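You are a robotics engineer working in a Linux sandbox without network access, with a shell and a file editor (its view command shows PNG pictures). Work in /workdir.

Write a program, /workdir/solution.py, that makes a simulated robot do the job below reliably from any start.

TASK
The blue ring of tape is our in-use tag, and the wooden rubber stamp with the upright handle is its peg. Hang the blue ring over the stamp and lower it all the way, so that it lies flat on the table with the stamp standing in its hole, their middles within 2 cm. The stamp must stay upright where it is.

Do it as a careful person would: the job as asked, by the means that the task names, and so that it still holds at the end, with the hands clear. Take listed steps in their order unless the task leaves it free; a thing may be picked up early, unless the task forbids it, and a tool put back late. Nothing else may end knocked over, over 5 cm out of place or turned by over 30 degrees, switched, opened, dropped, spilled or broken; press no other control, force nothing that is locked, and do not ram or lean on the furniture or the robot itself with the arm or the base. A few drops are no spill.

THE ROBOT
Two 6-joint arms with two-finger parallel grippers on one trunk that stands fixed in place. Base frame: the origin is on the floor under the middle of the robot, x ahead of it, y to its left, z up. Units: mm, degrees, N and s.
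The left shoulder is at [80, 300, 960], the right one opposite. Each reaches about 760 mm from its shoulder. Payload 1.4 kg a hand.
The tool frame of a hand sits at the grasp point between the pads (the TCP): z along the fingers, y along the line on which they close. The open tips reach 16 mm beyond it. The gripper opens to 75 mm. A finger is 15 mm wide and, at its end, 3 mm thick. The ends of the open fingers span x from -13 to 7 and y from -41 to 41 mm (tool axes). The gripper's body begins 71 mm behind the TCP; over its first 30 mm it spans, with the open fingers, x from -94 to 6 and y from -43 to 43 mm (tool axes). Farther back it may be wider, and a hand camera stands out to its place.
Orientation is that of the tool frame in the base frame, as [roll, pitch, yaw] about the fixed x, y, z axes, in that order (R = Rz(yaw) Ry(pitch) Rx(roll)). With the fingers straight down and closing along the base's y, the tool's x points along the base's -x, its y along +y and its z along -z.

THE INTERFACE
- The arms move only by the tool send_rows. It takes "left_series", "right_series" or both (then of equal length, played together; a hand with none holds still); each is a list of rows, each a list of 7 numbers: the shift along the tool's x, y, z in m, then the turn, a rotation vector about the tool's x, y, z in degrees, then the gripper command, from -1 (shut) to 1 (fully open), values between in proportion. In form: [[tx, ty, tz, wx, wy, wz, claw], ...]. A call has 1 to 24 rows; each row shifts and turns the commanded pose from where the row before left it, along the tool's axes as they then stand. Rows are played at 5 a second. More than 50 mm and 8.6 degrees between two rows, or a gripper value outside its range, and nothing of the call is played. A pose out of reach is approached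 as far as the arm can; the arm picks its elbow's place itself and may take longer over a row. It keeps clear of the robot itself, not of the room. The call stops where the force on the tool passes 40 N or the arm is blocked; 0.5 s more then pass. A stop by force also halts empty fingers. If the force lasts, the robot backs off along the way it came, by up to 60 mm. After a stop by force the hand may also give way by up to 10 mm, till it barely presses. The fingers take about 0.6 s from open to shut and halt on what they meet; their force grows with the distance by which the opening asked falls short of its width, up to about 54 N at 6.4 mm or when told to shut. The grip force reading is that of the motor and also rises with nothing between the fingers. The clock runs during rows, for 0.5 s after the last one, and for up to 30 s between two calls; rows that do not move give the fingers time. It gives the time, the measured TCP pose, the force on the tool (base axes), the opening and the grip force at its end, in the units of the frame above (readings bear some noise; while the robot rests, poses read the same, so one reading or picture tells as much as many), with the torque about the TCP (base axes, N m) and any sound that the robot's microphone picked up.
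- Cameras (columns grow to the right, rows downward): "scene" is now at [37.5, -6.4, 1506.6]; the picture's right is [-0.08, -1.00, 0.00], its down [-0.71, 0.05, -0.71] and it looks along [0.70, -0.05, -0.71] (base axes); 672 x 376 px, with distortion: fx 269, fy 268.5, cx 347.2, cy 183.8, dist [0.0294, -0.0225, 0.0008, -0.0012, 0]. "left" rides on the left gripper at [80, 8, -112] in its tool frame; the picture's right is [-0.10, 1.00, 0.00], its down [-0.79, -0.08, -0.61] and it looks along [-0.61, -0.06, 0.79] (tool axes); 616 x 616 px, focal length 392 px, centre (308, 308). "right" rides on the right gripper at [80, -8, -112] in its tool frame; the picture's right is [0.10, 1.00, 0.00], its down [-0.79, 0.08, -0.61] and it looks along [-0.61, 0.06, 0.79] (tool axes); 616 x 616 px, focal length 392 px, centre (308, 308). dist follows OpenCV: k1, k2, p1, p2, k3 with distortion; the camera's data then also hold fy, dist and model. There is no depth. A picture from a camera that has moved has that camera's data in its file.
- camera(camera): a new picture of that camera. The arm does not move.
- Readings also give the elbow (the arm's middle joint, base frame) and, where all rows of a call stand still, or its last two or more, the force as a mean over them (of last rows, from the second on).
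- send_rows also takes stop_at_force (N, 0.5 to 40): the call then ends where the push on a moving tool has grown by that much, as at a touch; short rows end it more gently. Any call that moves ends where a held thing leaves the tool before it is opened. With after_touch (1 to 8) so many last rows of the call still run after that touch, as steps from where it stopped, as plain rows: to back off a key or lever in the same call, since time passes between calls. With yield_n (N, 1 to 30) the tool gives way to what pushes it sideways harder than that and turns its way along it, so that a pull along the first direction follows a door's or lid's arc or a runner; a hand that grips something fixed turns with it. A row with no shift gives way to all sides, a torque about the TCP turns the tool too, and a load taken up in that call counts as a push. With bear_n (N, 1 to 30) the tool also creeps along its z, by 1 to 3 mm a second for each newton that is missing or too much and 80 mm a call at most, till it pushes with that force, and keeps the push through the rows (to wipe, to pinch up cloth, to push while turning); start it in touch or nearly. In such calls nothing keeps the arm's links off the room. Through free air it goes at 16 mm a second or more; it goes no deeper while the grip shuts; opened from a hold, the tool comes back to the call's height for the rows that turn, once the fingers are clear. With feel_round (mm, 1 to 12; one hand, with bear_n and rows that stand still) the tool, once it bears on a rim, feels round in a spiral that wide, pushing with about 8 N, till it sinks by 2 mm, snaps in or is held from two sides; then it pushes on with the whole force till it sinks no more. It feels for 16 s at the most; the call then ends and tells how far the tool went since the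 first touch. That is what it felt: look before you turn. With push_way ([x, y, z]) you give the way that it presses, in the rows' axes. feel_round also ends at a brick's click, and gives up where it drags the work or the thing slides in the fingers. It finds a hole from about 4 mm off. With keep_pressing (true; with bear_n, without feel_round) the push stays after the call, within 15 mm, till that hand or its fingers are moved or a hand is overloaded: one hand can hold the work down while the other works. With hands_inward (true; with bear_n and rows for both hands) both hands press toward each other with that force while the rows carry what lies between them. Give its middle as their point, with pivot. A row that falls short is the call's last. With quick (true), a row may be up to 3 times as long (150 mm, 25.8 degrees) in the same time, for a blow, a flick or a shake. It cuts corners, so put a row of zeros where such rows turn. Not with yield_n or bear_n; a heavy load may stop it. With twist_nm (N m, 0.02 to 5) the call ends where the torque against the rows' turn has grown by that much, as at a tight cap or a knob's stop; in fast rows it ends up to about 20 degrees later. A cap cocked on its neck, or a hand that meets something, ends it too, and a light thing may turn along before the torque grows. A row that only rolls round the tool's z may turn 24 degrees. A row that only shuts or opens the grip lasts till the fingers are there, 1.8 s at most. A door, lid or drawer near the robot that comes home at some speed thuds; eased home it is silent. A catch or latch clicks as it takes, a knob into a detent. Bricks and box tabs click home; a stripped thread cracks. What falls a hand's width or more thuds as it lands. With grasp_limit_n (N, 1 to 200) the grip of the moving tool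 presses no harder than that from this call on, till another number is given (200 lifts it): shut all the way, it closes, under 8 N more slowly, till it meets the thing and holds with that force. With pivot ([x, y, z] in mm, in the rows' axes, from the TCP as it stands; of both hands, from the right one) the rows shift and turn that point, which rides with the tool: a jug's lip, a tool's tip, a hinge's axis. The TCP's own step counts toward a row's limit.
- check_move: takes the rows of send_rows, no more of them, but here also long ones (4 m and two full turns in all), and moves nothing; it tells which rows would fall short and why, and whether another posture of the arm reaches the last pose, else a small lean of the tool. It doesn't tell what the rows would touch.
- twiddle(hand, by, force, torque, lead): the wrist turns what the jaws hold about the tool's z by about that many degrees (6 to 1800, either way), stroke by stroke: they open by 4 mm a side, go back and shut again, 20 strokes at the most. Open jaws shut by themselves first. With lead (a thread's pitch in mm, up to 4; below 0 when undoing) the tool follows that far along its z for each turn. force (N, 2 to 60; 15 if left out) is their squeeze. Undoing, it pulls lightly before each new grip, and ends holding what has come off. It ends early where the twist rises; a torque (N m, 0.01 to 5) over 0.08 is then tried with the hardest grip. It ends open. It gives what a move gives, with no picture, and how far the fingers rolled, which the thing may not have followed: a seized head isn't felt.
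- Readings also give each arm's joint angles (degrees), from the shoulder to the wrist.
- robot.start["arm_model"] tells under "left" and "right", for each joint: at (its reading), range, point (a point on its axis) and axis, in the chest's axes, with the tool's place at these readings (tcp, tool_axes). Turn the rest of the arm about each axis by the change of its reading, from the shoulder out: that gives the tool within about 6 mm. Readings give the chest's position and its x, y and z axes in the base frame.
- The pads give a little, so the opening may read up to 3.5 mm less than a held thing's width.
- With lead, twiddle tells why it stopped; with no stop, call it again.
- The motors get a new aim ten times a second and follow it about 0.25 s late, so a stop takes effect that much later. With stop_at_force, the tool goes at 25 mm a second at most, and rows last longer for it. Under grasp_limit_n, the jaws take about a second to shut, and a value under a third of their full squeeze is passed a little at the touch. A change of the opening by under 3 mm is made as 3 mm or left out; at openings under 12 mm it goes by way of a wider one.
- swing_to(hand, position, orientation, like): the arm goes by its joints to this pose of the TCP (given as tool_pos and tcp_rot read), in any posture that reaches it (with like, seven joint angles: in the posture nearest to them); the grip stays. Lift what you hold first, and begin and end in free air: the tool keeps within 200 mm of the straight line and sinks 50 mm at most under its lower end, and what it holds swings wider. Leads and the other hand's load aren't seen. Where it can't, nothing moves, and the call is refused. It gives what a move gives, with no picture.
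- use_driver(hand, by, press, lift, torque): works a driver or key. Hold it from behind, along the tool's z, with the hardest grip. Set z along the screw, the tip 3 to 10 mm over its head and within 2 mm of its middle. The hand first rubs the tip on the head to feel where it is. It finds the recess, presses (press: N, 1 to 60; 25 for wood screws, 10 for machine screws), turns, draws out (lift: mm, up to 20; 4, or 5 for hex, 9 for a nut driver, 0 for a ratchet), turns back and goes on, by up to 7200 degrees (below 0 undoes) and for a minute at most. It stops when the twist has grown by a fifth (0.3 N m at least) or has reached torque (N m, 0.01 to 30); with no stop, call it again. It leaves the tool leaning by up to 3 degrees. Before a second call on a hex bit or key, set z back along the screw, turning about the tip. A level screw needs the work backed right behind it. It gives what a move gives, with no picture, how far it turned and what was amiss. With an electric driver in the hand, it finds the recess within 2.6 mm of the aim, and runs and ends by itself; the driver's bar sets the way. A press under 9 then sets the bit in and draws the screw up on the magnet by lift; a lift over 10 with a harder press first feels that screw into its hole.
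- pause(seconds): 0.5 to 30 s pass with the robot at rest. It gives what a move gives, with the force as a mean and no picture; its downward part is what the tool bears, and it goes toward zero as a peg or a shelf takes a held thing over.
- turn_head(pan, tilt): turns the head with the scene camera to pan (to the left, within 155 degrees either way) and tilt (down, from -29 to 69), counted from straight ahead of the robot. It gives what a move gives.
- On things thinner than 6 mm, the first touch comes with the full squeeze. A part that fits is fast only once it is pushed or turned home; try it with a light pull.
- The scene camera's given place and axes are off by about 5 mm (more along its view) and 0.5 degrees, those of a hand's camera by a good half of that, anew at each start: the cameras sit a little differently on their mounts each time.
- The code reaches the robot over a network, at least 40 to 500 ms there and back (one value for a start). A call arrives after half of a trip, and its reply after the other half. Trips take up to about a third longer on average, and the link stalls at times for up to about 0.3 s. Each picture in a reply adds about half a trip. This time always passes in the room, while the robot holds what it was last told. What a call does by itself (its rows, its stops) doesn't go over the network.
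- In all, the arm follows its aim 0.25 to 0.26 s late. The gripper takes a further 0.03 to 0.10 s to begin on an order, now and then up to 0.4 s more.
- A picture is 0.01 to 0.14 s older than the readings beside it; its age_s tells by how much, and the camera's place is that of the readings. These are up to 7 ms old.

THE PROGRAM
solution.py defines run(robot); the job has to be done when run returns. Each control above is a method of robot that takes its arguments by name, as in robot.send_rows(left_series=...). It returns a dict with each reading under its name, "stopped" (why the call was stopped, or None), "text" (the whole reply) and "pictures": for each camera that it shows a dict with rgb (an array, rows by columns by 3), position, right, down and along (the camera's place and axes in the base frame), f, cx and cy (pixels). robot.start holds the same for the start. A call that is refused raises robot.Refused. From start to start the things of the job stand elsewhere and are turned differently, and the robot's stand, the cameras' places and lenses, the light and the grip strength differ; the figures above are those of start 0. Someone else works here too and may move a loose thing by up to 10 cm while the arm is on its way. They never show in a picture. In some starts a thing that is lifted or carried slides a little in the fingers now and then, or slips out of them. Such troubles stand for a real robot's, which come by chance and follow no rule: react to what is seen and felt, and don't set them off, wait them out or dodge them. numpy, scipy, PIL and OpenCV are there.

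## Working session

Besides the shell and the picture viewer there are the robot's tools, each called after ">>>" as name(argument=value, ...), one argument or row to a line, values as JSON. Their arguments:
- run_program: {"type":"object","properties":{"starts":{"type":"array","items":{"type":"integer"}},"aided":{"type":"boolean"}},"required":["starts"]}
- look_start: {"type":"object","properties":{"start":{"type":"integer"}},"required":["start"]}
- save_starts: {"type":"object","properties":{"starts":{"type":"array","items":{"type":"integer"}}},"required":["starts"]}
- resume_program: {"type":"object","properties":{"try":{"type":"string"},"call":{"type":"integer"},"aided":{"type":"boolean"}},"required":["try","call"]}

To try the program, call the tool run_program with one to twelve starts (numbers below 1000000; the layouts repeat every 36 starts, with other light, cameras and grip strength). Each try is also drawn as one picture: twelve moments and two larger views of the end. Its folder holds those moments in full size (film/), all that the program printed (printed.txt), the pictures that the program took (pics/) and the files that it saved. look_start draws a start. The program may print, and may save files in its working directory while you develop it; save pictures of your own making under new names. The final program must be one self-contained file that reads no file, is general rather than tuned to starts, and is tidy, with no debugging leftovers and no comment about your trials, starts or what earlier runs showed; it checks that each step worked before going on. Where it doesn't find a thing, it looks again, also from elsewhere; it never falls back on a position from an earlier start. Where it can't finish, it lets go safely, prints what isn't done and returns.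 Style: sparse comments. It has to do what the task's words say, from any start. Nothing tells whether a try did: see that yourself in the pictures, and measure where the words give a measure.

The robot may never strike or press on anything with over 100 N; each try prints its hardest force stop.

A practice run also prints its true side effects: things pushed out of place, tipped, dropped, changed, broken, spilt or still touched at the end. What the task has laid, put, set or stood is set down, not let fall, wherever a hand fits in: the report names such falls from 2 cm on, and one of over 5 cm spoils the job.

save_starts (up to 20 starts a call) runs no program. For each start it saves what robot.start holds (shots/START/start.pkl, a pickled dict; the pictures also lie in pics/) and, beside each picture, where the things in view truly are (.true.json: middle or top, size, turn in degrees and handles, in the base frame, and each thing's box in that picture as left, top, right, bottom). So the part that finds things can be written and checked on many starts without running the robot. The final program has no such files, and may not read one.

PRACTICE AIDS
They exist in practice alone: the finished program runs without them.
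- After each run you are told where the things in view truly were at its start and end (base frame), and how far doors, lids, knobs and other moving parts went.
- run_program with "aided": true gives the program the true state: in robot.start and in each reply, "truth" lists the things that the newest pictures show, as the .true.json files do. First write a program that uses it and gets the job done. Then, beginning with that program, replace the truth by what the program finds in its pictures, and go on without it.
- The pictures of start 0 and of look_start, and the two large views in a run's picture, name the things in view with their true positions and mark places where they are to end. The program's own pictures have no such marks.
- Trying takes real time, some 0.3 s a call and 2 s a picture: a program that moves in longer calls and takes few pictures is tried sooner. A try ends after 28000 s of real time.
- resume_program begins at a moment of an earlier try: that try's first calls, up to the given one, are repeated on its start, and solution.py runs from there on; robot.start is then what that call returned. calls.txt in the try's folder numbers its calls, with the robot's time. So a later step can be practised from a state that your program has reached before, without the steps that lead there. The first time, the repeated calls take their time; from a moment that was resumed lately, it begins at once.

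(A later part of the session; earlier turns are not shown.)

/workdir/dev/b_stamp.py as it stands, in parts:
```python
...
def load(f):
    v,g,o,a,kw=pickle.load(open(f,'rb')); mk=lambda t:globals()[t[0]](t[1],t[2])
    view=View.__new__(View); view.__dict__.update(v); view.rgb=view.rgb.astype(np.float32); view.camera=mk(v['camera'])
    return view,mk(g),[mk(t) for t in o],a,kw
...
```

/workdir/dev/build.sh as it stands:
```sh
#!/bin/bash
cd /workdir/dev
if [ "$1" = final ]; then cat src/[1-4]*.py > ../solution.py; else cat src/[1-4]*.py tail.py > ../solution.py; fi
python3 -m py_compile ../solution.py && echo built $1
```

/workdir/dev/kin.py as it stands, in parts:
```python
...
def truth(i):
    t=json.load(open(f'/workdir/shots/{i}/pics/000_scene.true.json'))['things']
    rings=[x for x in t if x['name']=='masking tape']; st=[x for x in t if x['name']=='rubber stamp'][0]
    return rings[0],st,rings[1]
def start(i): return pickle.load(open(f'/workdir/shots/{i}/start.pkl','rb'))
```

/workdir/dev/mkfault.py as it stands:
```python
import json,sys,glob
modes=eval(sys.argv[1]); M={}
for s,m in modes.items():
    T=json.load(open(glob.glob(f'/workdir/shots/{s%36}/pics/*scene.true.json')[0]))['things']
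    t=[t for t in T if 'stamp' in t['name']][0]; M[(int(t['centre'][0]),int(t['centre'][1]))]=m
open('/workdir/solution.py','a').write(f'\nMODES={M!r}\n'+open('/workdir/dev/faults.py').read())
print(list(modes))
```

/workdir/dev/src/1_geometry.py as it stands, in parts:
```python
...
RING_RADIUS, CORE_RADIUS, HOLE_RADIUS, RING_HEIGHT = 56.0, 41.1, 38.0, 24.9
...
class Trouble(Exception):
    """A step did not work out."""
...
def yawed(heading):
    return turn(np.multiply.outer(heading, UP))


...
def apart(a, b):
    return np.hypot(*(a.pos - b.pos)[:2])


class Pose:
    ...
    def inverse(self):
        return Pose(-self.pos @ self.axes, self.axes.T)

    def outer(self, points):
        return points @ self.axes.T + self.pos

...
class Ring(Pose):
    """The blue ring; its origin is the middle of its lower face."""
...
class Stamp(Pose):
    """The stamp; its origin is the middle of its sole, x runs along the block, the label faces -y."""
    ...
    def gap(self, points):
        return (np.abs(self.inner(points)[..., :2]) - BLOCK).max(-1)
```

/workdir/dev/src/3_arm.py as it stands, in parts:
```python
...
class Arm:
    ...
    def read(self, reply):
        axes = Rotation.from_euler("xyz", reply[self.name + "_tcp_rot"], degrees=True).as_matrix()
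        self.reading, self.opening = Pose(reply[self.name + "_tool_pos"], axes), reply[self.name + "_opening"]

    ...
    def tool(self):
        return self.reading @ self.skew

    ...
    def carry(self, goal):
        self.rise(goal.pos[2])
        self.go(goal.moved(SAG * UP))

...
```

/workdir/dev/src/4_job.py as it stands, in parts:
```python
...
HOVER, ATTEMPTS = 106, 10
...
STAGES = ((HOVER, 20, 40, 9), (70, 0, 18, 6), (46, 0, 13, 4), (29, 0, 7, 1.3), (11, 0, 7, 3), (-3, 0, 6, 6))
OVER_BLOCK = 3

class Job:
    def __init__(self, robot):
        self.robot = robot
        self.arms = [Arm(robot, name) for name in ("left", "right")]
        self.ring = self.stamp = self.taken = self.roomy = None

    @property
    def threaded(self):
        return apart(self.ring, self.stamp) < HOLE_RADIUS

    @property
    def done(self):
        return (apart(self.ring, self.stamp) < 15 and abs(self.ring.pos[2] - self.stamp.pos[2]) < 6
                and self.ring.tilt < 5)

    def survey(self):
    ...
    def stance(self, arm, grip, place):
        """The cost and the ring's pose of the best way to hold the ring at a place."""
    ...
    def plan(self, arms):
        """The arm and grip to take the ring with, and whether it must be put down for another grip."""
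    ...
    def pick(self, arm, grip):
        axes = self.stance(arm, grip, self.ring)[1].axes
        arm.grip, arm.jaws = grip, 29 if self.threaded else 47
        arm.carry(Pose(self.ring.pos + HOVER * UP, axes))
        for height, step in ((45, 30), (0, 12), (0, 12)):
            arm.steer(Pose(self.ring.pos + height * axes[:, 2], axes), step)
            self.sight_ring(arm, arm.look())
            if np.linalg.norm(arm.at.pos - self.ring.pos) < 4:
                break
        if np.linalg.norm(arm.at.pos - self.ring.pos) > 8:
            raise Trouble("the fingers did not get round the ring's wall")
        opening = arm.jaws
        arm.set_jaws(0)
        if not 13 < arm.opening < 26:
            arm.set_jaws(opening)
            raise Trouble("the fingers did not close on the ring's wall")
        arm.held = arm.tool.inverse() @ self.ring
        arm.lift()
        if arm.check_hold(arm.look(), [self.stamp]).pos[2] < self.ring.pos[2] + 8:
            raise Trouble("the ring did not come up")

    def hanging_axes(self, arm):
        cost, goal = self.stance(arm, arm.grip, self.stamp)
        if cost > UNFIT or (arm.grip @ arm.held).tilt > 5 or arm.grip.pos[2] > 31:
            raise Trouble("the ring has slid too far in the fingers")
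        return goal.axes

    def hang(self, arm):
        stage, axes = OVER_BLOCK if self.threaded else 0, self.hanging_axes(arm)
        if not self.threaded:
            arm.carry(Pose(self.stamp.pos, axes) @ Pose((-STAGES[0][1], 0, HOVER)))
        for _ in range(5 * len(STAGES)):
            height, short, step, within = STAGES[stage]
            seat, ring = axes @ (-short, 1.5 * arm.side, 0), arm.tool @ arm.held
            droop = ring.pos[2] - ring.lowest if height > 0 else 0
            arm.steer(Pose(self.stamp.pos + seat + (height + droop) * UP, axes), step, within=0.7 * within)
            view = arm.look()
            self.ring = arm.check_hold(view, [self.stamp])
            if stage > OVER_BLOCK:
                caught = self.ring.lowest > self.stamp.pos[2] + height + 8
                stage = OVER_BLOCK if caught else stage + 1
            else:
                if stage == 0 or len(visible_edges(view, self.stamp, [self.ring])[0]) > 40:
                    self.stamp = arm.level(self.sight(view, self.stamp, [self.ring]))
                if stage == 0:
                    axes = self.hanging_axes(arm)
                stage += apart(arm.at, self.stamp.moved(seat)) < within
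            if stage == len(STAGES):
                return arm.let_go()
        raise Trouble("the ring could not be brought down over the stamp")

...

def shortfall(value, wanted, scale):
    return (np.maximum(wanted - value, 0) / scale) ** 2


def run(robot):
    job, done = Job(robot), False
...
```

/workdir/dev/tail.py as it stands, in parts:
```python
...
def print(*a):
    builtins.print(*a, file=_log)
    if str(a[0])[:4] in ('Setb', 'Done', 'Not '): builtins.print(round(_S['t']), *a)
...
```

```bash
cd /workdir/dev; python3 - <<'E'
p='src/4_job.py'; s=open(p).read()
def rep(a,b):
    global s
    assert s.count(a)==1,a; s=s.replace(a,b)
rep('''        self.ring = self.stamp = self.taken = self.roomy = None

    @property
    def threaded(self):
        return apart(self.ring, self.stamp) < HOLE_RADIUS

    @property
    def done(self):
        return (apart(self.ring, self.stamp) < 15 and abs(self.ring.pos[2] - self.stamp.pos[2]) < 6
                and self.ring.tilt < 5)
''','''        self.ring = self.stamp = self.taken = self.roomy = None
        self.lowered = False

    @property
    def done(self):
        flat = abs(self.ring.pos[2] - self.stamp.pos[2]) < 6 and self.ring.tilt < 5
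        return self.lowered and flat and apart(self.ring, self.stamp) < 15
''')
rep("29 if self.threaded else 47","29 if apart(self.ring, self.stamp) < HOLE_RADIUS else 47")
rep('''        arm.held = arm.tool.inverse() @ self.ring
''','''        arm.held, self.lowered = arm.tool.inverse() @ self.ring, False
''')
rep('''raise Trouble("the ring has slid too far in the fingers")''','''raise Trouble("the ring cannot be hung as it now sits in the fingers")''')
rep('''        stage, axes = OVER_BLOCK if self.threaded else 0, self.hanging_axes(arm)
        if not self.threaded:
            arm.carry(Pose(self.stamp.pos, axes) @ Pose((-STAGES[0][1], 0, HOVER)))
''','''        stage, axes = 0, self.hanging_axes(arm)
        arm.carry(Pose(self.stamp.pos, axes) @ Pose((-STAGES[0][1], 0, HOVER)))
''')
rep('''                caught = self.ring.lowest > self.stamp.pos[2] + height + 8
                stage = OVER_BLOCK if caught else stage + 1
''','''                self.lowered = self.ring.lowest < self.stamp.pos[2] + height + 8
                stage = stage + 1 if self.lowered else OVER_BLOCK
''')
rep('''def shortfall(value, wanted, scale):
    return (np.maximum(wanted - value, 0) / scale) ** 2


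def run''','def run')
rep('''class Job:''','''def shortfall(value, wanted, scale):
    return (np.maximum(wanted - value, 0) / scale) ** 2


class Job:''')
open(p,'w').write(s)
E
cat t_plan.py
```

```text
import sys,time,glob
exec(''.join(open(f).read() for f in sorted(glob.glob('src/[1-4]*.py'))))
from kin import start,truth
import kin
np.set_printoptions(precision=0,suppress=True,linewidth=200)
class R: pass
for i in range(36):
    rb=R(); rb.start=start(i); r,s,c=truth(i); j=Job(rb)
    j.ring=Ring([*r['centre'][:2],900]); j.stamp=Stamp([*s['centre'][:2],900],yawed(s['yaw']))
    cr=Ring([*c['centre'][:2],900])
    j.taken=cKDTree(np.vstack([cr.outer(cr.HULL),cr.outer(cr.HULL*.7)])[:,:2])
    arm,grip,relay=j.plan(j.arms); best=min(j.hanging_costs().values())
    c1,goal=j.stance(arm,grip,j.ring); c2,g2=j.stance(arm,grip,j.stamp)
    looks=[]
    for th in (j.ring,j.stamp):
        arm.grip=wall_grip(0,45); g=Pose(th.pos * (1, 1, 0) + TRAVEL * UP, yawed(bearing(th.pos - arm.base))) @ Pose((-120, 0, 0))
        while arm.slack(arm.command(g)) < 10 and apart(g, th) < 300: g = g @ Pose((-10, 0, 0))
        t=arm.command(g); q=kin.Arm(rb.start,arm.name).ik(t.pos,t.axes); looks.append(f"{apart(g,th):.0f}/r{np.hypot(*(g.pos-arm.base)[:2]):.0f}/e{q[1]:.0f}")
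    arm.grip=grip
    th=np.degrees(np.arctan2(grip.axes[0,2],-grip.axes[2,2]))
    def lean(g,z,b=0):
        try: return arm.leaned(g@Pose((-b,0,z))).tilt
        except Trouble: return 99
    fg=j.stamp.gap((g2@grip).outer(INNER_FINGER*(1,arm.side,1))).min()
    print(f"{i:2d} {arm.name[0]} s{arm.side:+.0f} th{th:.0f} d{apart(j.ring,j.stamp):.0f} pick h{goal.heading:4.0f} sl{arm.slack(arm.command(goal)):4.0f} c{c1:4.1f} lean{lean(goal,116):3.0f} | place h{g2.heading:4.0f} sl{arm.slack(arm.command(g2)):4.0f} c{c2:5.1f} best{best:5.1f} gap{fg:4.1f} lean {lean(g2,106,20):.0f} {lean(g2,70):.0f} {lean(g2,29):.0f}", *looks,'RELAY'*int(relay))
```

```bash
cd /workdir/dev; cat > t_moved.py <<'E'
import sys,time,glob,json
exec(''.join(open(f).read() for f in sorted(glob.glob('src/[1-4]*.py'))))
from kin import start,truth
np.set_printoptions(precision=0,suppress=True,linewidth=200)
class R: pass
rng=np.random.default_rng(1); res=[]
for i in range(36):
    rb=R(); rb.start=start(i); r,s,c=truth(i); j=Job(rb)
    T=json.load(open(glob.glob(f'/workdir/shots/{i}/pics/*scene.true.json')[0]))['things']; tb=[t for t in T if 'table' in t['name']][0]
    j.stamp=Stamp([*s['centre'][:2],900],yawed(s['yaw'])); cr=Ring([*c['centre'][:2],900])
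    j.taken=cKDTree(np.vstack([cr.outer(cr.HULL),cr.outer(cr.HULL*.7)])[:,:2])
    for k in range(12):
        a=rng.uniform(0,6.3); p=np.array(r['centre'][:2])+rng.uniform(50,100)*np.array([np.cos(a),np.sin(a)])
        j.ring=Ring([*p,900])
        if j.stamp.gap(j.ring.pos)<60 or apart(j.ring,cr)<115 or p[0]<tb['top'][0]-410+40: continue
        try:
            arm,grip,relay=j.plan(j.arms); c1=j.stance(arm,grip,j.ring)[0]; res.append((relay,c1))
            if c1>25: print(i,p,'stamp',j.stamp.pos[:2],arm.name,np.sign(grip.pos[1]),round(c1),relay)
        except Trouble as t: print(i,p,t); res.append((2,999))
res=np.array(res); print(len(res),'relay',(res[:,0]==1).mean(),'unfit',(res[:,0]==2).mean())
E
python3 t_moved.py
```

```text
6 [718. -96.] the blue ring is out of reach
6 [710. -21.] the blue ring is out of reach
8 [ 742. -111.] the blue ring is out of reachTraceback (most recent call last):
  File "/workdir/dev/t_moved.py", line 9, in <module>
    T=json.load(open(glob.glob(f'/workdir/shots/{i}/pics/*scene.true.json')[0]))['things']; tb=[t for t in T if 'table' in t['name']][0]
                                                                                               ~~~~~~~~~~~~~~~~~~~~~~~~~~~~~~~~~~~~~~^^^
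IndexError: list index out of range
```

```bash
cd /workdir/dev; sed -i "s/tb=\[t for t in T if 'table' in t\['name'\]\]\[0\]/tb=([t for t in T if 'table' in t['name']]+[{'top':[c['centre'][0]+220]}])[0]/" t_moved.py; python3 t_moved.py; python3 - <<'E'
import sys; sys.path.insert(0,'/workdir/dev')
from kin import truth
for i in range(36):
    r,s,c=truth(i); print(i,[int(v) for v in r['centre'][:2]],[int(v) for v in s['centre'][:2]],end=' | ')
E
```

```text
6 [718. -96.] the blue ring is out of reach
6 [710. -21.] the blue ring is out of reach
8 [ 742. -111.] the blue ring is out of reach
23 [700. -15.] the blue ring is out of reach
355 relay 0.016901408450704224 unfit 0.011267605633802818
0 [572, -164] [576, -1] | 1 [518, -222] [458, -18] | 2 [510, -158] [422, 22] | 3 [489, -107] [469, 95] | 4 [605, -122] [466, 27] | 5 [543, -193] [539, -46] | 6 [649, -82] [616, 70] | 7 [601, -73] [611, 49] | 8 [655, -156] [526, 45] | 9 [579, -86] [589, 41] | 10 [604, -150] [537, 11] | 11 [626, -174] [638, 24] | 12 [575, -117] [551, 56] | 13 [658, -206] [572, -32] | 14 [624, -150] [493, 104] | 15 [630, -140] [521, 22] | 16 [533, -90] [600, 112] | 17 [634, -189] [627, -51] | 18 [443, -229] [459, -99] | 19 [435, -214] [518, 9] | 20 [598, -187] [541, -3] | 21 [495, 438] [409, 539] | 22 [619, -197] [524, -3] | 23 [623, -64] [581, 78] | 24 [579, -148] [543, 44] | 25 [594, -118] [630, 0] | 26 [563, -155] [410, 153] | 27 [574, -182] [544, 35] | 28 [540, -189] [583, 17] | 29 [564, -215] [456, 115] | 30 [482, -18] [560, 96] | 31 [535, -191] [556, 49] | 32 [577, -60] [640, 132] | 33 [479, -74] [556, 48] | 34 [426, -100] [471, 23] | 35 [511, -81] [584, 38] | 
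```

```bash
cd /workdir/dev; ./build.sh; cat stats.py
```

```text
built
import sys,re,glob,numpy as np
for d in sorted(glob.glob(f'/workdir/runs/{sys.argv[1]}_*')):
    L=open(d+'/log.txt').read().splitlines(); qs={'b':[], 's':[]}; none=0; slides=[]; phase=''; F=0; low=[]; prev=''; sv=[]; skew=''
    for l in L:
        if l.startswith('>>'): phase=l.split()[1]
        m=re.match(r' M(\d+) (\w)\D*?(NONE)? \[([^\]]*)\] d\[([^\]]*)\] tilt \[([^\]]*)\] h\S+ q([\d.]+)/(\d+)',l)
        if m:
            if m[3]: none+=1; continue
            qs[m[2]].append((float(m[7]),int(m[1]))); dd=np.array(m[5].split(),float)
            if m[2]=='b' and phase in('hang','set_down') and np.linalg.norm(dd)>2.2: slides.append(f"M{m[1]}:{np.linalg.norm(dd):.0f}")
        m=re.search(r'F \[(.*?)\]',l)
        if m: F=max(F,np.linalg.norm(eval(m[1])))
        if l.startswith('<< pick'): sv.append(re.sub(r'\s+',' ',l[8:]))
    print(d[-12:].strip('s/'),'qring',min(qs['b']),'qstamp',min(qs['s']),'n',len(qs['b'])+len(qs['s']),'none',none,'F',round(F),slides,*sv[-1:])
```

>>> run_program(
  starts=[123,124,126,127,128,129,130,131,132,134,135,136],
  aided=true,
)

```text
start 123: the program ran to its end; ended at 102 s after 70 calls; force stops 0; side effects: none; picture: runs/014_start123/film.png
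truly, at the start (base frame, mm): masking tape middle [630.0, -140.0, 912.0], turned 82.0 degrees; work table top [870.0, 300.0, 900.0], turned -90.0 degrees; rubber stamp middle [521.0, 22.0, 939.0], turned -90.0 degrees; masking tape middle [650.0, 210.0, 912.0], turned -90.0 degrees
truly, at the end (base frame, mm): masking tape middle [522.0, 23.0, 912.0], turned 128.0 degrees; work table top [870.0, 300.0, 900.0], turned -90.0 degrees; rubber stamp middle [521.0, 22.0, 939.0], turned -90.0 degrees
102 Done: the blue ring lies flat round the stamp.

start 124: the program ran to its end; ended at 128 s after 79 calls; force stops 0; side effects: none; picture: runs/014_start124/film.png
truly, at the start (base frame, mm): masking tape middle [533.0, -90.0, 912.0], turned 103.0 degrees; work table top [820.0, 350.0, 900.0], turned -90.0 degrees; rubber stamp middle [600.0, 112.0, 939.0], turned -90.0 degrees; masking tape middle [600.0, 260.0, 912.0], turned -90.0 degrees
truly, at the end (base frame, mm): masking tape middle [601.0, 110.0, 912.0], turned 86.0 degrees; work table top [820.0, 350.0, 900.0], turned -90.0 degrees; rubber stamp middle [600.0, 112.0, 939.0], turned -90.0 degrees
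37 Setback: the blue ring is no longer where it was seen.
128 Done: the blue ring lies flat round the stamp.

start 126: the program ran to its end; ended at 83 s after 67 calls; force stops 0; side effects: none; picture: runs/014_start126/film.png
truly, at the start (base frame, mm): masking tape middle [443.0, -229.0, 912.0], turned -56.0 degrees; work table top [770.0, 250.0, 900.0], turned -90.0 degrees; rubber stamp middle [459.0, -99.0, 939.0], turned -90.0 degrees; masking tape middle [550.0, 160.0, 912.0], turned -90.0 degrees
truly, at the end (base frame, mm): masking tape middle [461.0, -97.0, 912.0], turned -22.0 degrees; work table top [770.0, 250.0, 900.0], turned -90.0 degrees; rubber stamp middle [459.0, -99.0, 939.0], turned -90.0 degrees
83 Done: the blue ring lies flat round the stamp.

start 127: the program ran to its end; ended at 108 s after 79 calls; force stops 0; side effects: none; picture: runs/014_start127/film.png
truly, at the start (base frame, mm): masking tape middle [435.0, -214.0, 912.0], turned 13.0 degrees; work table top [770.0, 250.0, 900.0], turned -90.0 degrees; rubber stamp middle [518.0, 9.0, 939.0], turned -90.0 degrees; masking tape middle [550.0, 160.0, 912.0], turned -90.0 degrees
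truly, at the end (base frame, mm): masking tape middle [520.0, 10.0, 912.0], turned 72.0 degrees; work table top [770.0, 250.0, 900.0], turned -90.0 degrees; rubber stamp middle [518.0, 9.0, 939.0], turned -90.0 degrees
35 Setback: the blue ring is no longer where it was seen.
108 Done: the blue ring lies flat round the stamp.

start 128: the program ran to its end; ended at 119 s after 83 calls; force stops 0; side effects: none; picture: runs/014_start128/film.png
truly, at the start (base frame, mm): masking tape middle [598.0, -187.0, 912.0], turned -106.0 degrees; work table top [870.0, 300.0, 900.0], turned -90.0 degrees; rubber stamp middle [541.0, -3.0, 939.0], turned -90.0 degrees; masking tape middle [650.0, 210.0, 912.0], turned -90.0 degrees
truly, at the end (base frame, mm): masking tape middle [540.0, -1.0, 912.0], turned -52.0 degrees; work table top [870.0, 300.0, 900.0], turned -90.0 degrees; rubber stamp middle [541.0, -3.0, 939.0], turned -90.0 degrees
32 Setback: the blue ring is no longer where it was seen.
119 Done: the blue ring lies flat round the stamp.

start 129: the program ran to its end; ended at 68 s after 62 calls; force stops 0; side effects: none; picture: runs/014_start129/film.png
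truly, at the start (base frame, mm): masking tape middle [495.0, 438.0, 912.0], turned -45.0 degrees; rubber stamp middle [409.0, 539.0, 939.0], turned -45.0 degrees; masking tape middle [276.0, 643.0, 912.0], turned -45.0 degrees
truly, at the end (base frame, mm): masking tape middle [411.0, 538.0, 912.0], turned -79.0 degrees; work table top [368.0, 863.0, 900.0], turned -45.0 degrees; rubber stamp middle [409.0, 539.0, 939.0], turned -45.0 degrees; masking tape middle [276.0, 643.0, 912.0], turned -45.0 degrees
68 Done: the blue ring lies flat round the stamp.

start 130: the program ran to its end; ended at 80 s after 61 calls; force stops 0; side effects: none; picture: runs/014_start130/film.png
truly, at the start (base frame, mm): masking tape middle [619.0, -197.0, 912.0], turned 129.0 degrees; work table top [870.0, 300.0, 900.0], turned -90.0 degrees; rubber stamp middle [524.0, -3.0, 939.0], turned -90.0 degrees; masking tape middle [650.0, 210.0, 912.0], turned -90.0 degrees
truly, at the end (base frame, mm): masking tape middle [528.0, -2.0, 912.0], turned -173.0 degrees; work table top [870.0, 300.0, 900.0], turned -90.0 degrees; rubber stamp middle [524.0, -3.0, 939.0], turned -90.0 degrees
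80 Done: the blue ring lies flat round the stamp.

start 131: the program ran to its end; ended at 107 s after 71 calls; force stops 0; side effects: none; picture: runs/014_start131/film.png
truly, at the start (base frame, mm): masking tape middle [623.0, -64.0, 912.0], turned 4.0 degrees; work table top [870.0, 300.0, 900.0], turned -90.0 degrees; rubber stamp middle [581.0, 78.0, 939.0], turned -90.0 degrees; masking tape middle [650.0, 210.0, 912.0], turned -90.0 degrees
truly, at the end (base frame, mm): masking tape middle [581.0, 80.0, 912.0], turned 39.0 degrees; work table top [870.0, 300.0, 900.0], turned -90.0 degrees; rubber stamp middle [581.0, 78.0, 939.0], turned -90.0 degrees
107 Done: the blue ring lies flat round the stamp.

start 132: the program ran to its end; ended at 110 s after 77 calls; force stops 0; side effects: none; picture: runs/014_start132/film.png
truly, at the start (base frame, mm): masking tape middle [579.0, -148.0, 912.0], turned -44.0 degrees; work table top [820.0, 300.0, 900.0], turned -90.0 degrees; rubber stamp middle [543.0, 44.0, 939.0], turned -90.0 degrees; masking tape middle [600.0, 210.0, 912.0], turned -90.0 degrees
truly, at the end (base frame, mm): masking tape middle [543.0, 45.0, 912.0], turned -46.0 degrees; work table top [820.0, 300.0, 900.0], turned -90.0 degrees; rubber stamp middle [543.0, 44.0, 939.0], turned -90.0 degrees
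33 Setback: the blue ring is no longer where it was seen.
110 Done: the blue ring lies flat round the stamp.

start 134: the program ran to its end; ended at 85 s after 67 calls; force stops 0; side effects: none; picture: runs/014_start134/film.png
truly, at the start (base frame, mm): masking tape middle [563.0, -155.0, 912.0], turned -167.0 degrees; work table top [770.0, 350.0, 900.0], turned -90.0 degrees; rubber stamp middle [410.0, 153.0, 939.0], turned -90.0 degrees; masking tape middle [550.0, 260.0, 912.0], turned -90.0 degrees
truly, at the end (base frame, mm): masking tape middle [411.0, 155.0, 912.0], turned -118.0 degrees; work table top [770.0, 350.0, 900.0], turned -90.0 degrees; rubber stamp middle [410.0, 153.0, 939.0], turned -90.0 degrees
85 Done: the blue ring lies flat round the stamp.

start 135: the program ran to its end; ended at 96 s after 68 calls; force stops 0; side effects: none; picture: runs/014_start135/film.png
truly, at the start (base frame, mm): masking tape middle [574.0, -182.0, 912.0], turned -164.0 degrees; work table top [820.0, 300.0, 900.0], turned -90.0 degrees; rubber stamp middle [544.0, 35.0, 939.0], turned -90.0 degrees; masking tape middle [600.0, 210.0, 912.0], turned -90.0 degrees
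truly, at the end (base frame, mm): masking tape middle [543.0, 35.0, 912.0], turned -113.0 degrees; work table top [820.0, 300.0, 900.0], turned -90.0 degrees; rubber stamp middle [544.0, 35.0, 939.0], turned -90.0 degrees
96 Done: the blue ring lies flat round the stamp.

start 136: the program ran to its end; ended at 120 s after 73 calls; force stops 0; side effects: none; picture: runs/014_start136/film.png
truly, at the start (base frame, mm): masking tape middle [540.0, -189.0, 912.0], turned -136.0 degrees; work table top [820.0, 300.0, 900.0], turned -90.0 degrees; rubber stamp middle [583.0, 17.0, 939.0], turned -90.0 degrees; masking tape middle [600.0, 210.0, 912.0], turned -90.0 degrees
truly, at the end (base frame, mm): masking tape middle [581.0, 20.0, 912.0], turned -100.0 degrees; work table top [820.0, 300.0, 900.0], turned -90.0 degrees; rubber stamp middle [583.0, 17.0, 939.0], turned -90.0 degrees
34 Setback: the blue ring is no longer where it was seen.
120 Done: the blue ring lies flat round the stamp.
```

```bash
cd /workdir/dev; python3 stats.py 014; for s in 124 127 128 132 136; do echo "== $s"; grep -B1 Setback ../runs/014_start$s/log.txt | head -1 | cut -c1-200; done; python3 stats.py 013
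```

```text
014_start123 qring (0.95, 16) qstamp (0.92, 7) n 19 none 0 F 15 ['M16:2'] right grip [ 3. 46.3 20.4] [ -0. -44.9 0. ] skew [ 2.7 3.2 -2.8]
014_start124 qring (0.97, 8) qstamp (0.9, 16) n 19 none 1 F 15 [] left grip [ -4.2 -43.8 22.6] [ 0.1 -45.2 -0. ] skew [-1.3 3.4 1.3]
014_start126 qring (0.87, 12) qstamp (0.91, 7) n 17 none 0 F 8 ['M6:2'] right grip [-0.8 45.4 20.9] [ -0. -45. 0.] skew [-0.3 -2.3 0.4]
014_start127 qring (0.88, 19) qstamp (0.92, 12) n 21 none 1 F 12 [] right grip [-4.4 44.2 19.7] [ 0.3 -45. -0.1] skew [ 0.7 1.1 -0.7]
014_start128 qring (0.82, 19) qstamp (0.92, 14) n 21 none 1 F 16 [] right grip [-3.9 48.3 24.5] [ 0.3 -45.1 -0.1] skew [ 0.2 0.5 -0.2]
014_start129 qring (0.95, 5) qstamp (0.87, 13) n 17 none 0 F 9 [] left grip [ -4.8 -45.9 22.1] [ -0.4 -43.4 0.2] skew [ 0.2 -2.2 -0.1]
014_start130 qring (0.93, 12) qstamp (0.92, 7) n 17 none 0 F 14 [] right grip [-9.2 43.1 22.1] [ 0.5 -45. -0.2] skew [-1.5 2.3 1.5]
014_start131 qring (0.92, 12) qstamp (0.86, 7) n 17 none 0 F 18 [] right grip [-1.6 45.1 21.8] [ 0.2 -47.9 -0.1] skew [ 0.4 1.2 -0.4]
014_start132 qring (0.94, 17) qstamp (0.84, 16) n 19 none 1 F 15 [] left grip [ -2.8 -45. 18.8] [ -0.4 -44.8 0.1] skew [-1.5 1.7 1.5]
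014_start134 qring (0.88, 12) qstamp (0.91, 17) n 17 none 0 F 11 [] right grip [-1. 43.1 21.6] [ -0.1 -45.3 0. ] skew [-0.5 -2.2 0.5]
014_start135 qring (0.9, 14) qstamp (0.92, 7) n 19 none 0 F 13 [] right grip [-3.5 45.7 22.6] [ 0.2 -45.2 -0.1] skew [ 0.1 -1.6 -0.2]
014_start136 qring (0.89, 11) qstamp (0.93, 10) n 19 none 1 F 15 [] right grip [-0.9 47.8 21.8] [ 0.3 -45.2 -0.1] skew [ 2.4 4.7 -2.4]
== 124
 M3 blue ring NONE [ 527.6 -101.3  911.9] d[0. 0. 0.] tilt [ 0. -0.] h-2 q0.03/280 0.3s [mask [493.0, -116.0, 912.0] t0] [rubb [600.0, 112.0, 939.0] t0 y-90.0] [mask [600.0, 260.0, 912.0] t0]
== 127
 M3 blue ring NONE [ 440.4 -211.5  900.7] d[0. 0. 0.] tilt [-0.  0.] h0 q0.03/274 0.2s [mask [431.0, -269.0, 912.0] t0] [rubb [518.0, 9.0, 939.0] t0 y-90.0] [mask [550.0, 160.0, 912.0] t0]
== 128
 M3 blue ring NONE [ 599.6 -189.   902.8] d[0. 0. 0.] tilt [-0.  0.] h-0 q0.01/274 0.3s [mask [663.0, -232.0, 912.0] t0] [rubb [541.0, -3.0, 939.0] t0 y-90.0] [mask [650.0, 210.0, 912.0] t0]
== 132
 M3 blue ring NONE [ 583.7 -150.2  891.2] d[0. 0. 0.] tilt [-0. -0.] h0 q0.01/265 0.2s [mask [541.0, -92.0, 912.0] t0] [rubb [543.0, 44.0, 939.0] t0 y-90.0] [mask [600.0, 210.0, 912.0] t0]
== 136
 M3 blue ring NONE [ 538.9 -187.4  913.8] d[0. 0. 0.] tilt [0. 0.] h-0 q0.04/280 0.3s [mask [510.0, -98.0, 912.0] t0] [rubb [583.0, 17.0, 939.0] t0 y-90.0] [mask [600.0, 210.0, 912.0] t0]
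013_start72 qring (0.87, 19) qstamp (0.93, 12) n 22 none 0 F 15 [] right grip [ 6.1 45.6 19.9] [ -0.1 -44.9 0. ] skew [ 0.6 0.1 -0.6]
013_start73 qring (0.92, 6) qstamp (0.86, 7) n 9 none 0 F 9 [] right grip [-0.1 45.3 20.9] [ 0. -45. -0.] skew [ 0.2 2.6 -0.2]
013_start74 qring (0.92, 10) qstamp (0.93, 7) n 13 none 0 F 8 [] right grip [-9.1 46.1 21.3] [ 1.1 -44.8 -0.5] skew [-1.1 1.6 1.1]
013_start75 qring (0.84, 10) qstamp (0.94, 16) n 28 none 0 F 16 [] right grip [-2.8 42.9 23.4] [ -0.2 -44.9 -0.1] skew [0. 0. 0.]
013_start76 qring (0.9, 33) qstamp (0.74, 18) n 39 none 1 F 14 [] right grip [ 1.9 45.6 22. ] [ 0.1 -45. -0.1] skew [ 1. 4.9 -1. ]
013_start77 qring (0.94, 6) qstamp (0.92, 10) n 9 none 1 F 12 [] right grip [ 1.5 45.4 20.3] [ 0.9 -44.4 -0.4] skew [ 0.7 3.7 -0.8]
013_start80 qring (0.92, 18) qstamp (0.94, 15) n 23 none 0 F 16 ['M6:2'] right grip [-0.2 44.2 22. ] [ 0.2 -45.2 -0.1] skew [-1.7 0.2 1.7]
013_start81 qring (0.9, 18) qstamp (0.81, 9) n 21 none 0 F 16 ['M10:6', 'M12:2'] right grip [ 2. 44.4 21.1] [ 0.6 -48.1 -0.3] skew [ 0.3 -1.5 -0.3]
013_start82 qring (0.89, 20) qstamp (0.94, 13) n 25 none 2 F 15 [] right grip [-0. 45. 19.7] [ 0.1 -44.9 -0. ] skew [ 2.5 -1.8 -2.4]
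013_start84 qring (0.9, 17) qstamp (0.95, 14) n 19 none 1 F 15 [] right grip [-7.1 48.1 23. ] [ -0.1 -45.1 0. ] skew [-1.4 -1.6 1.4]
013_start85 qring (0.87, 25) qstamp (0.85, 16) n 27 none 1 F 15 [] right grip [-2.6 44.2 23.6] [ 0. -45.3 -0. ] skew [-0.7 -0.9 0.7]
013_start86 qring (0.98, 7) qstamp (0.95, 17) n 24 none 1 F 15 ['M23:3'] right grip [-0.7 45.7 20.6] [ 0.8 -44.7 -0.3] skew [ 2.2 -0.6 -2.2]
```

View /workdir/runs/014_start127/film.png

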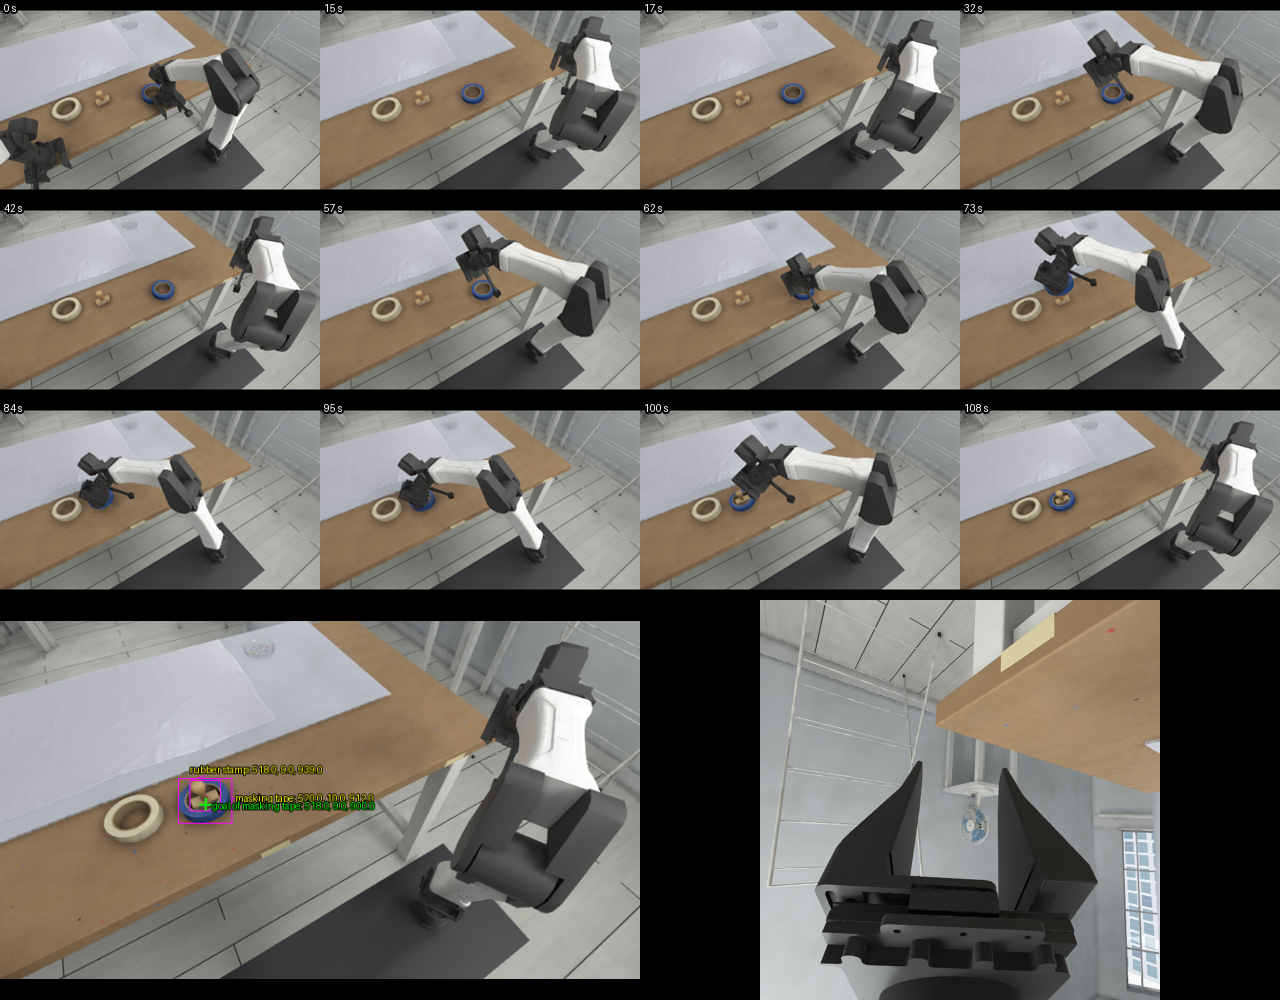

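```bash
cd /workdir/dev; ./build.sh; python3 mkfault.py "{137:('drop',70,0,0),138:('drop',46,0,10),139:('drop',46,0,-10),141:('drop',46,10,0),142:('drop',106,-50,0),143:('drop',106,10,25),150:('drop',70,0,0),151:('drop',46,-10,0),155:('drop',106,-10,-25),165:('drop',46,-10,5),161:('drop',106,-65,0),176:('drop',11,0,0)}"; python3 -m py_compile ../solution.py
```

```text
built
[137, 138, 139, 141, 142, 143, 150, 151, 155, 165, 161, 176]
```

>>> run_program(
  starts=[137,138,139,141,142,143,150,151,155,165,161,176],
  aided=true,
)

```text
start 137: the program ran to its end; ended at 124 s after 91 calls; force stops 0; side effects: none; picture: runs/015_start137/film.png
truly, at the start (base frame, mm): masking tape middle [564.0, -215.0, 912.0], turned -98.0 degrees; work table top [820.0, 300.0, 900.0], turned -90.0 degrees; rubber stamp middle [456.0, 115.0, 939.0], turned -90.0 degrees; masking tape middle [600.0, 210.0, 912.0], turned -90.0 degrees
truly, at the end (base frame, mm): masking tape middle [455.0, 117.0, 912.0], turned -43.0 degrees; work table top [820.0, 300.0, 900.0], turned -90.0 degrees; rubber stamp middle [456.0, 115.0, 939.0], turned -90.0 degrees
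mode ('drop', 70, 0, 0) (456, 115)
48 Setback: injected drop.
124 Done: the blue ring lies flat round the stamp.

start 138: the program ran to its end; ended at 252 s after 162 calls; force stops 0; side effects: none; picture: runs/015_start138/film.png
truly, at the start (base frame, mm): masking tape middle [482.0, -18.0, 912.0], turned -4.0 degrees; work table top [820.0, 350.0, 900.0], turned -90.0 degrees; rubber stamp middle [560.0, 96.0, 939.0], turned -90.0 degrees; masking tape middle [600.0, 260.0, 912.0], turned -90.0 degrees
truly, at the end (base frame, mm): masking tape middle [570.0, 91.0, 912.0], turned -52.0 degrees; work table top [820.0, 350.0, 900.0], turned -90.0 degrees; rubber stamp middle [566.0, 90.0, 939.0], turned -95.0 degrees
mode ('drop', 46, 0, 10) (560, 96)
34 Setback: the blue ring is no longer where it was seen.
75 Setback: the ring did not come up.
78 Setback: the ring slipped out of the fingers.
138 Setback: injected drop.
252 Done: the blue ring lies flat round the stamp.

start 139: the program ran to its end; ended at 169 s after 109 calls; force stops 0; side effects: none; picture: runs/015_start139/film.png
truly, at the start (base frame, mm): masking tape middle [535.0, -191.0, 912.0], turned 133.0 degrees; work table top [820.0, 300.0, 900.0], turned -90.0 degrees; rubber stamp middle [556.0, 49.0, 939.0], turned -90.0 degrees; masking tape middle [600.0, 210.0, 912.0], turned -90.0 degrees
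truly, at the end (base frame, mm): masking tape middle [557.0, 47.0, 912.0], turned -162.0 degrees; work table top [820.0, 300.0, 900.0], turned -90.0 degrees; rubber stamp middle [556.0, 49.0, 939.0], turned -89.0 degrees
mode ('drop', 46, 0, -10) (556, 49)
70 Setback: injected drop.
169 Done: the blue ring lies flat round the stamp.

start 141: the program ran to its end; ended at 150 s after 105 calls; force stops 0; side effects: none; picture: runs/015_start141/film.png
truly, at the start (base frame, mm): masking tape middle [479.0, -74.0, 912.0], turned 39.0 degrees; work table top [820.0, 300.0, 900.0], turned -90.0 degrees; rubber stamp middle [556.0, 48.0, 939.0], turned -90.0 degrees; masking tape middle [600.0, 210.0, 912.0], turned -90.0 degrees
truly, at the end (base frame, mm): masking tape middle [555.0, 46.0, 912.0], turned -11.0 degrees; work table top [820.0, 300.0, 900.0], turned -90.0 degrees; rubber stamp middle [556.0, 48.0, 939.0], turned -90.0 degrees
mode ('drop', 46, 10, 0) (556, 48)
66 Setback: injected drop.
150 Done: the blue ring lies flat round the stamp.

start 142: the program ran to its end; ended at 143 s after 98 calls; force stops 0; side effects: none; picture: runs/015_start142/film.png
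truly, at the start (base frame, mm): masking tape middle [426.0, -100.0, 912.0], turned 168.0 degrees; work table top [770.0, 300.0, 900.0], turned -90.0 degrees; rubber stamp middle [471.0, 23.0, 939.0], turned -90.0 degrees; masking tape middle [550.0, 210.0, 912.0], turned -90.0 degrees
truly, at the end (base frame, mm): masking tape middle [472.0, 21.0, 912.0], turned 152.0 degrees; work table top [770.0, 300.0, 900.0], turned -90.0 degrees; rubber stamp middle [471.0, 23.0, 939.0], turned -90.0 degrees
mode ('drop', 106, -50, 0) (471, 23)
59 Setback: injected drop.
143 Done: the blue ring lies flat round the stamp.

start 143: the program ran to its end; ended at 169 s after 119 calls; force stops 0; side effects: none; picture: runs/015_start143/film.png
truly, at the start (base frame, mm): masking tape middle [511.0, -81.0, 912.0], turned 111.0 degrees; work table top [820.0, 300.0, 900.0], turned -90.0 degrees; rubber stamp middle [584.0, 38.0, 939.0], turned -90.0 degrees; masking tape middle [600.0, 210.0, 912.0], turned -90.0 degrees
truly, at the end (base frame, mm): masking tape middle [585.0, 37.0, 912.0], turned 80.0 degrees; work table top [820.0, 300.0, 900.0], turned -90.0 degrees; rubber stamp middle [584.0, 38.0, 939.0], turned -90.0 degrees
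mode ('drop', 106, 10, 25) (584, 38)
35 Setback: the blue ring is no longer where it was seen.
82 Setback: injected drop.
169 Done: the blue ring lies flat round the stamp.

start 150: the program ran to its end; ended at 223 s after 163 calls; force stops 0; side effects: none; picture: runs/015_start150/film.png
truly, at the start (base frame, mm): masking tape middle [649.0, -82.0, 912.0], turned 113.0 degrees; work table top [970.0, 350.0, 900.0], turned -90.0 degrees; rubber stamp middle [616.0, 70.0, 939.0], turned -90.0 degrees; masking tape middle [750.0, 260.0, 912.0], turned -90.0 degrees
truly, at the end (base frame, mm): masking tape middle [616.0, 69.0, 912.0], turned -140.0 degrees; work table top [970.0, 350.0, 900.0], turned -90.0 degrees; rubber stamp middle [615.0, 71.0, 939.0], turned -91.0 degrees
mode ('drop', 70, 0, 0) (616, 70)
44 Setback: the ring slipped out of the fingers.
88 Setback: the ring slipped out of the fingers.
137 Setback: injected drop.
223 Done: the blue ring lies flat round the stamp.

start 151: the program ran to its end; ended at 129 s after 102 calls; force stops 0; side effects: none; picture: runs/015_start151/film.png
truly, at the start (base frame, mm): masking tape middle [601.0, -73.0, 912.0], turned -10.0 degrees; work table top [820.0, 300.0, 900.0], turned -90.0 degrees; rubber stamp middle [611.0, 49.0, 939.0], turned -90.0 degrees; masking tape middle [600.0, 210.0, 912.0], turned -90.0 degrees
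truly, at the end (base frame, mm): masking tape middle [611.0, 49.0, 912.0], turned -43.0 degrees; work table top [820.0, 300.0, 900.0], turned -90.0 degrees; rubber stamp middle [612.0, 51.0, 939.0], turned -91.0 degrees
mode ('drop', 46, -10, 0) (611, 49)
56 Setback: injected drop.
129 Done: the blue ring lies flat round the stamp.

start 155: the program ran to its end; ended at 287 s after 130 calls; force stops 0; side effects: blue tape tipped; blue tape was dropped, not set down; picture: runs/015_start155/film.png
truly, at the start (base frame, mm): masking tape middle [626.0, -174.0, 912.0], turned -45.0 degrees; work table top [870.0, 300.0, 900.0], turned -90.0 degrees; rubber stamp middle [638.0, 24.0, 939.0], turned -90.0 degrees; masking tape middle [650.0, 210.0, 912.0], turned -90.0 degrees
truly, at the end (base frame, mm): masking tape middle [576.0, 62.0, 956.0], turned -110.0 degrees; work table top [870.0, 300.0, 900.0], turned -90.0 degrees; rubber stamp middle [638.0, 24.0, 939.0], turned -90.0 degrees
mode ('drop', 106, -10, -25) (638, 24)
121 Setback: injected drop.
145 Setback: the blue ring is no longer where it was seen.
164 Setback: the blue ring is no longer where it was seen.
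183 Setback: the blue ring is no longer where it was seen.
202 Setback: the blue ring is no longer where it was seen.
221 Setback: the blue ring is no longer where it was seen.
240 Setback: the blue ring is no longer where it was seen.
260 Setback: the blue ring is no longer where it was seen.
278 Setback: the blue ring is no longer where it was seen.
287 Not done: the blue ring does not lie flat round the stamp.

start 165: the program crashed; ended at 83 s after 52 calls; force stops 0; side effects: none; picture: runs/015_start165/film.png
truly, at the start (base frame, mm): masking tape middle [495.0, 438.0, 912.0], turned -45.0 degrees; rubber stamp middle [409.0, 539.0, 939.0], turned -45.0 degrees; masking tape middle [276.0, 643.0, 912.0], turned -45.0 degrees
truly, at the end (base frame, mm): masking tape middle [393.0, 551.0, 925.0], turned -80.0 degrees; work table top [368.0, 863.0, 900.0], turned -45.0 degrees; rubber stamp middle [409.0, 539.0, 939.0], turned -45.0 degrees; masking tape middle [276.0, 643.0, 912.0], turned -45.0 degrees; foam board middle [684.0, 794.0, 903.0], turned -45.0 degrees; silk scarf middle [593.0, 924.0, 906.0], its own corners [[120.0, 1014.0, 906.0], [686.0, 462.0, 907.0], [1070.0, 841.0, 906.0], [503.0, 1393.0, 907.0]], 100% lying open
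mode ('drop', 46, -10, 5) (409, 539)
63 Setback: injected drop.
Traceback (most recent call last):
  File "solution.py", line 916, in run
    _run2(robot)
    ~~~~~^^^^^^^
  File "solution.py", line 902, in run
    _run(_Spy(robot))
    ~~~~^^^^^^^^^^^^^
  File "solution.py", line 832, in run
    done = job.attempt()
  File "solution.py", line 809, in attempt
    self.pick(arm, grip)
    ~~~~~~~~~^^^^^^^^^^^
  File "solution.py", line 939, in _fpick
    return _pick(job, arm, grip)
  File "solution.py", line 890, in g
    print('>>', name, _S['t']); r = f(self, *a, **kw)
                                    ~^^^^^^^^^^^^^^^^
  File "solution.py", line 733, in pick
    self.sight_ring(arm, arm.look())
    ~~~~~~~~~~~~~~~^^^^^^^^^^^^^^^^^
  File "solution.py", line 715, in sight_ring
    ring = self.sight(view, self.ring, [self.stamp])
  File "solution.py", line 707, in sight
    thing = measure(view, guess, others, **search)
  File "solution.py", line 884, in _dmeasure
    print(f" M{_S['n']} {guess.NAME}", 'NONE' if res is None else '', th.pos, f"d{th.pos - guess.pos} tilt {np.degrees(th.axes[:2, 2])} h{th.heading:.0f} q{q:.2f}/{len(uv)} {time.process_time() - t0:.1f}s", _tr())
                                                                                                                                                                                                               ~~~^^
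  File "solution.py", line 863, in _tr
    return ' '.join(f"[{t['name'][:4]} {t['centre']} t{t['tilt']}" + (f" y{t['yaw']}]" if 'stamp' in t['name'] else ']') for t in T if 'table' not in t['name'] and 'centre' in t)
           ~~~~~~~~^^^^^^^^^^^^^^^^^^^^^^^^^^^^^^^^^^^^^^^^^^^^^^^^^^^^^^^^^^^^^^^^^^^^^^^^^^^^^^^^^^^^^^^^^^^^^^^^^^^^^^^^^^^^^^^^^^^^^^^^^^^^^^^^^^^^^^^^^^^^^^^^^^^^^^^^^^^^^^^
  File "solution.py", line 863, in <genexpr>
    return ' '.join(f"[{t['name'][:4]} {t['centre']} t{t['tilt']}" + (f" y{t['yaw']}]" if 'stamp' in t['name'] else ']') for t in T if 'table' not in t['name'] and 'centre' in t)
                                                       ~^^^^^^^^
KeyError: 'tilt'

start 161: the program ran to its end; ended at 137 s after 112 calls; force stops 0; side effects: none; picture: runs/015_start161/film.png
truly, at the start (base frame, mm): masking tape middle [634.0, -189.0, 912.0], turned -74.0 degrees; work table top [870.0, 300.0, 900.0], turned -90.0 degrees; rubber stamp middle [627.0, -51.0, 939.0], turned -90.0 degrees; masking tape middle [650.0, 210.0, 912.0], turned -90.0 degrees
truly, at the end (base frame, mm): masking tape middle [621.0, -52.0, 912.0], turned -32.0 degrees; work table top [870.0, 300.0, 900.0], turned -90.0 degrees; rubber stamp middle [627.0, -51.0, 939.0], turned -90.0 degrees
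mode ('drop', 106, -65, 0) (627, -51)
50 Setback: injected drop.
137 Done: the blue ring lies flat round the stamp.

start 176: the program ran to its end; ended at 357 s after 175 calls; force stops 0; side effects: blue tape is still touched; picture: runs/015_start176/film.png
truly, at the start (base frame, mm): masking tape middle [577.0, -60.0, 912.0], turned 3.0 degrees; work table top [870.0, 350.0, 900.0], turned -90.0 degrees; rubber stamp middle [640.0, 132.0, 939.0], turned -90.0 degrees; masking tape middle [650.0, 260.0, 912.0], turned -90.0 degrees
truly, at the end (base frame, mm): masking tape middle [239.0, 593.0, 1011.0], turned 106.0 degrees; work table top [870.0, 350.0, 900.0], turned -90.0 degrees; rubber stamp middle [648.0, 124.0, 939.0], turned -103.0 degrees
mode ('drop', 11, 0, 0) (640, 132)
69 Setback: injected drop.
110 Setback: the blue ring was not found.
142 Setback: the blue ring was not found.
174 Setback: the blue ring was not found.
206 Setback: the blue ring was not found.
236 Setback: the blue ring was not found.
266 Setback: the blue ring was not found.
296 Setback: the blue ring was not found.
327 Setback: the blue ring was not found.
357 Setback: the blue ring was not found.
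357 Not done: the blue ring does not lie flat round the stamp.
```

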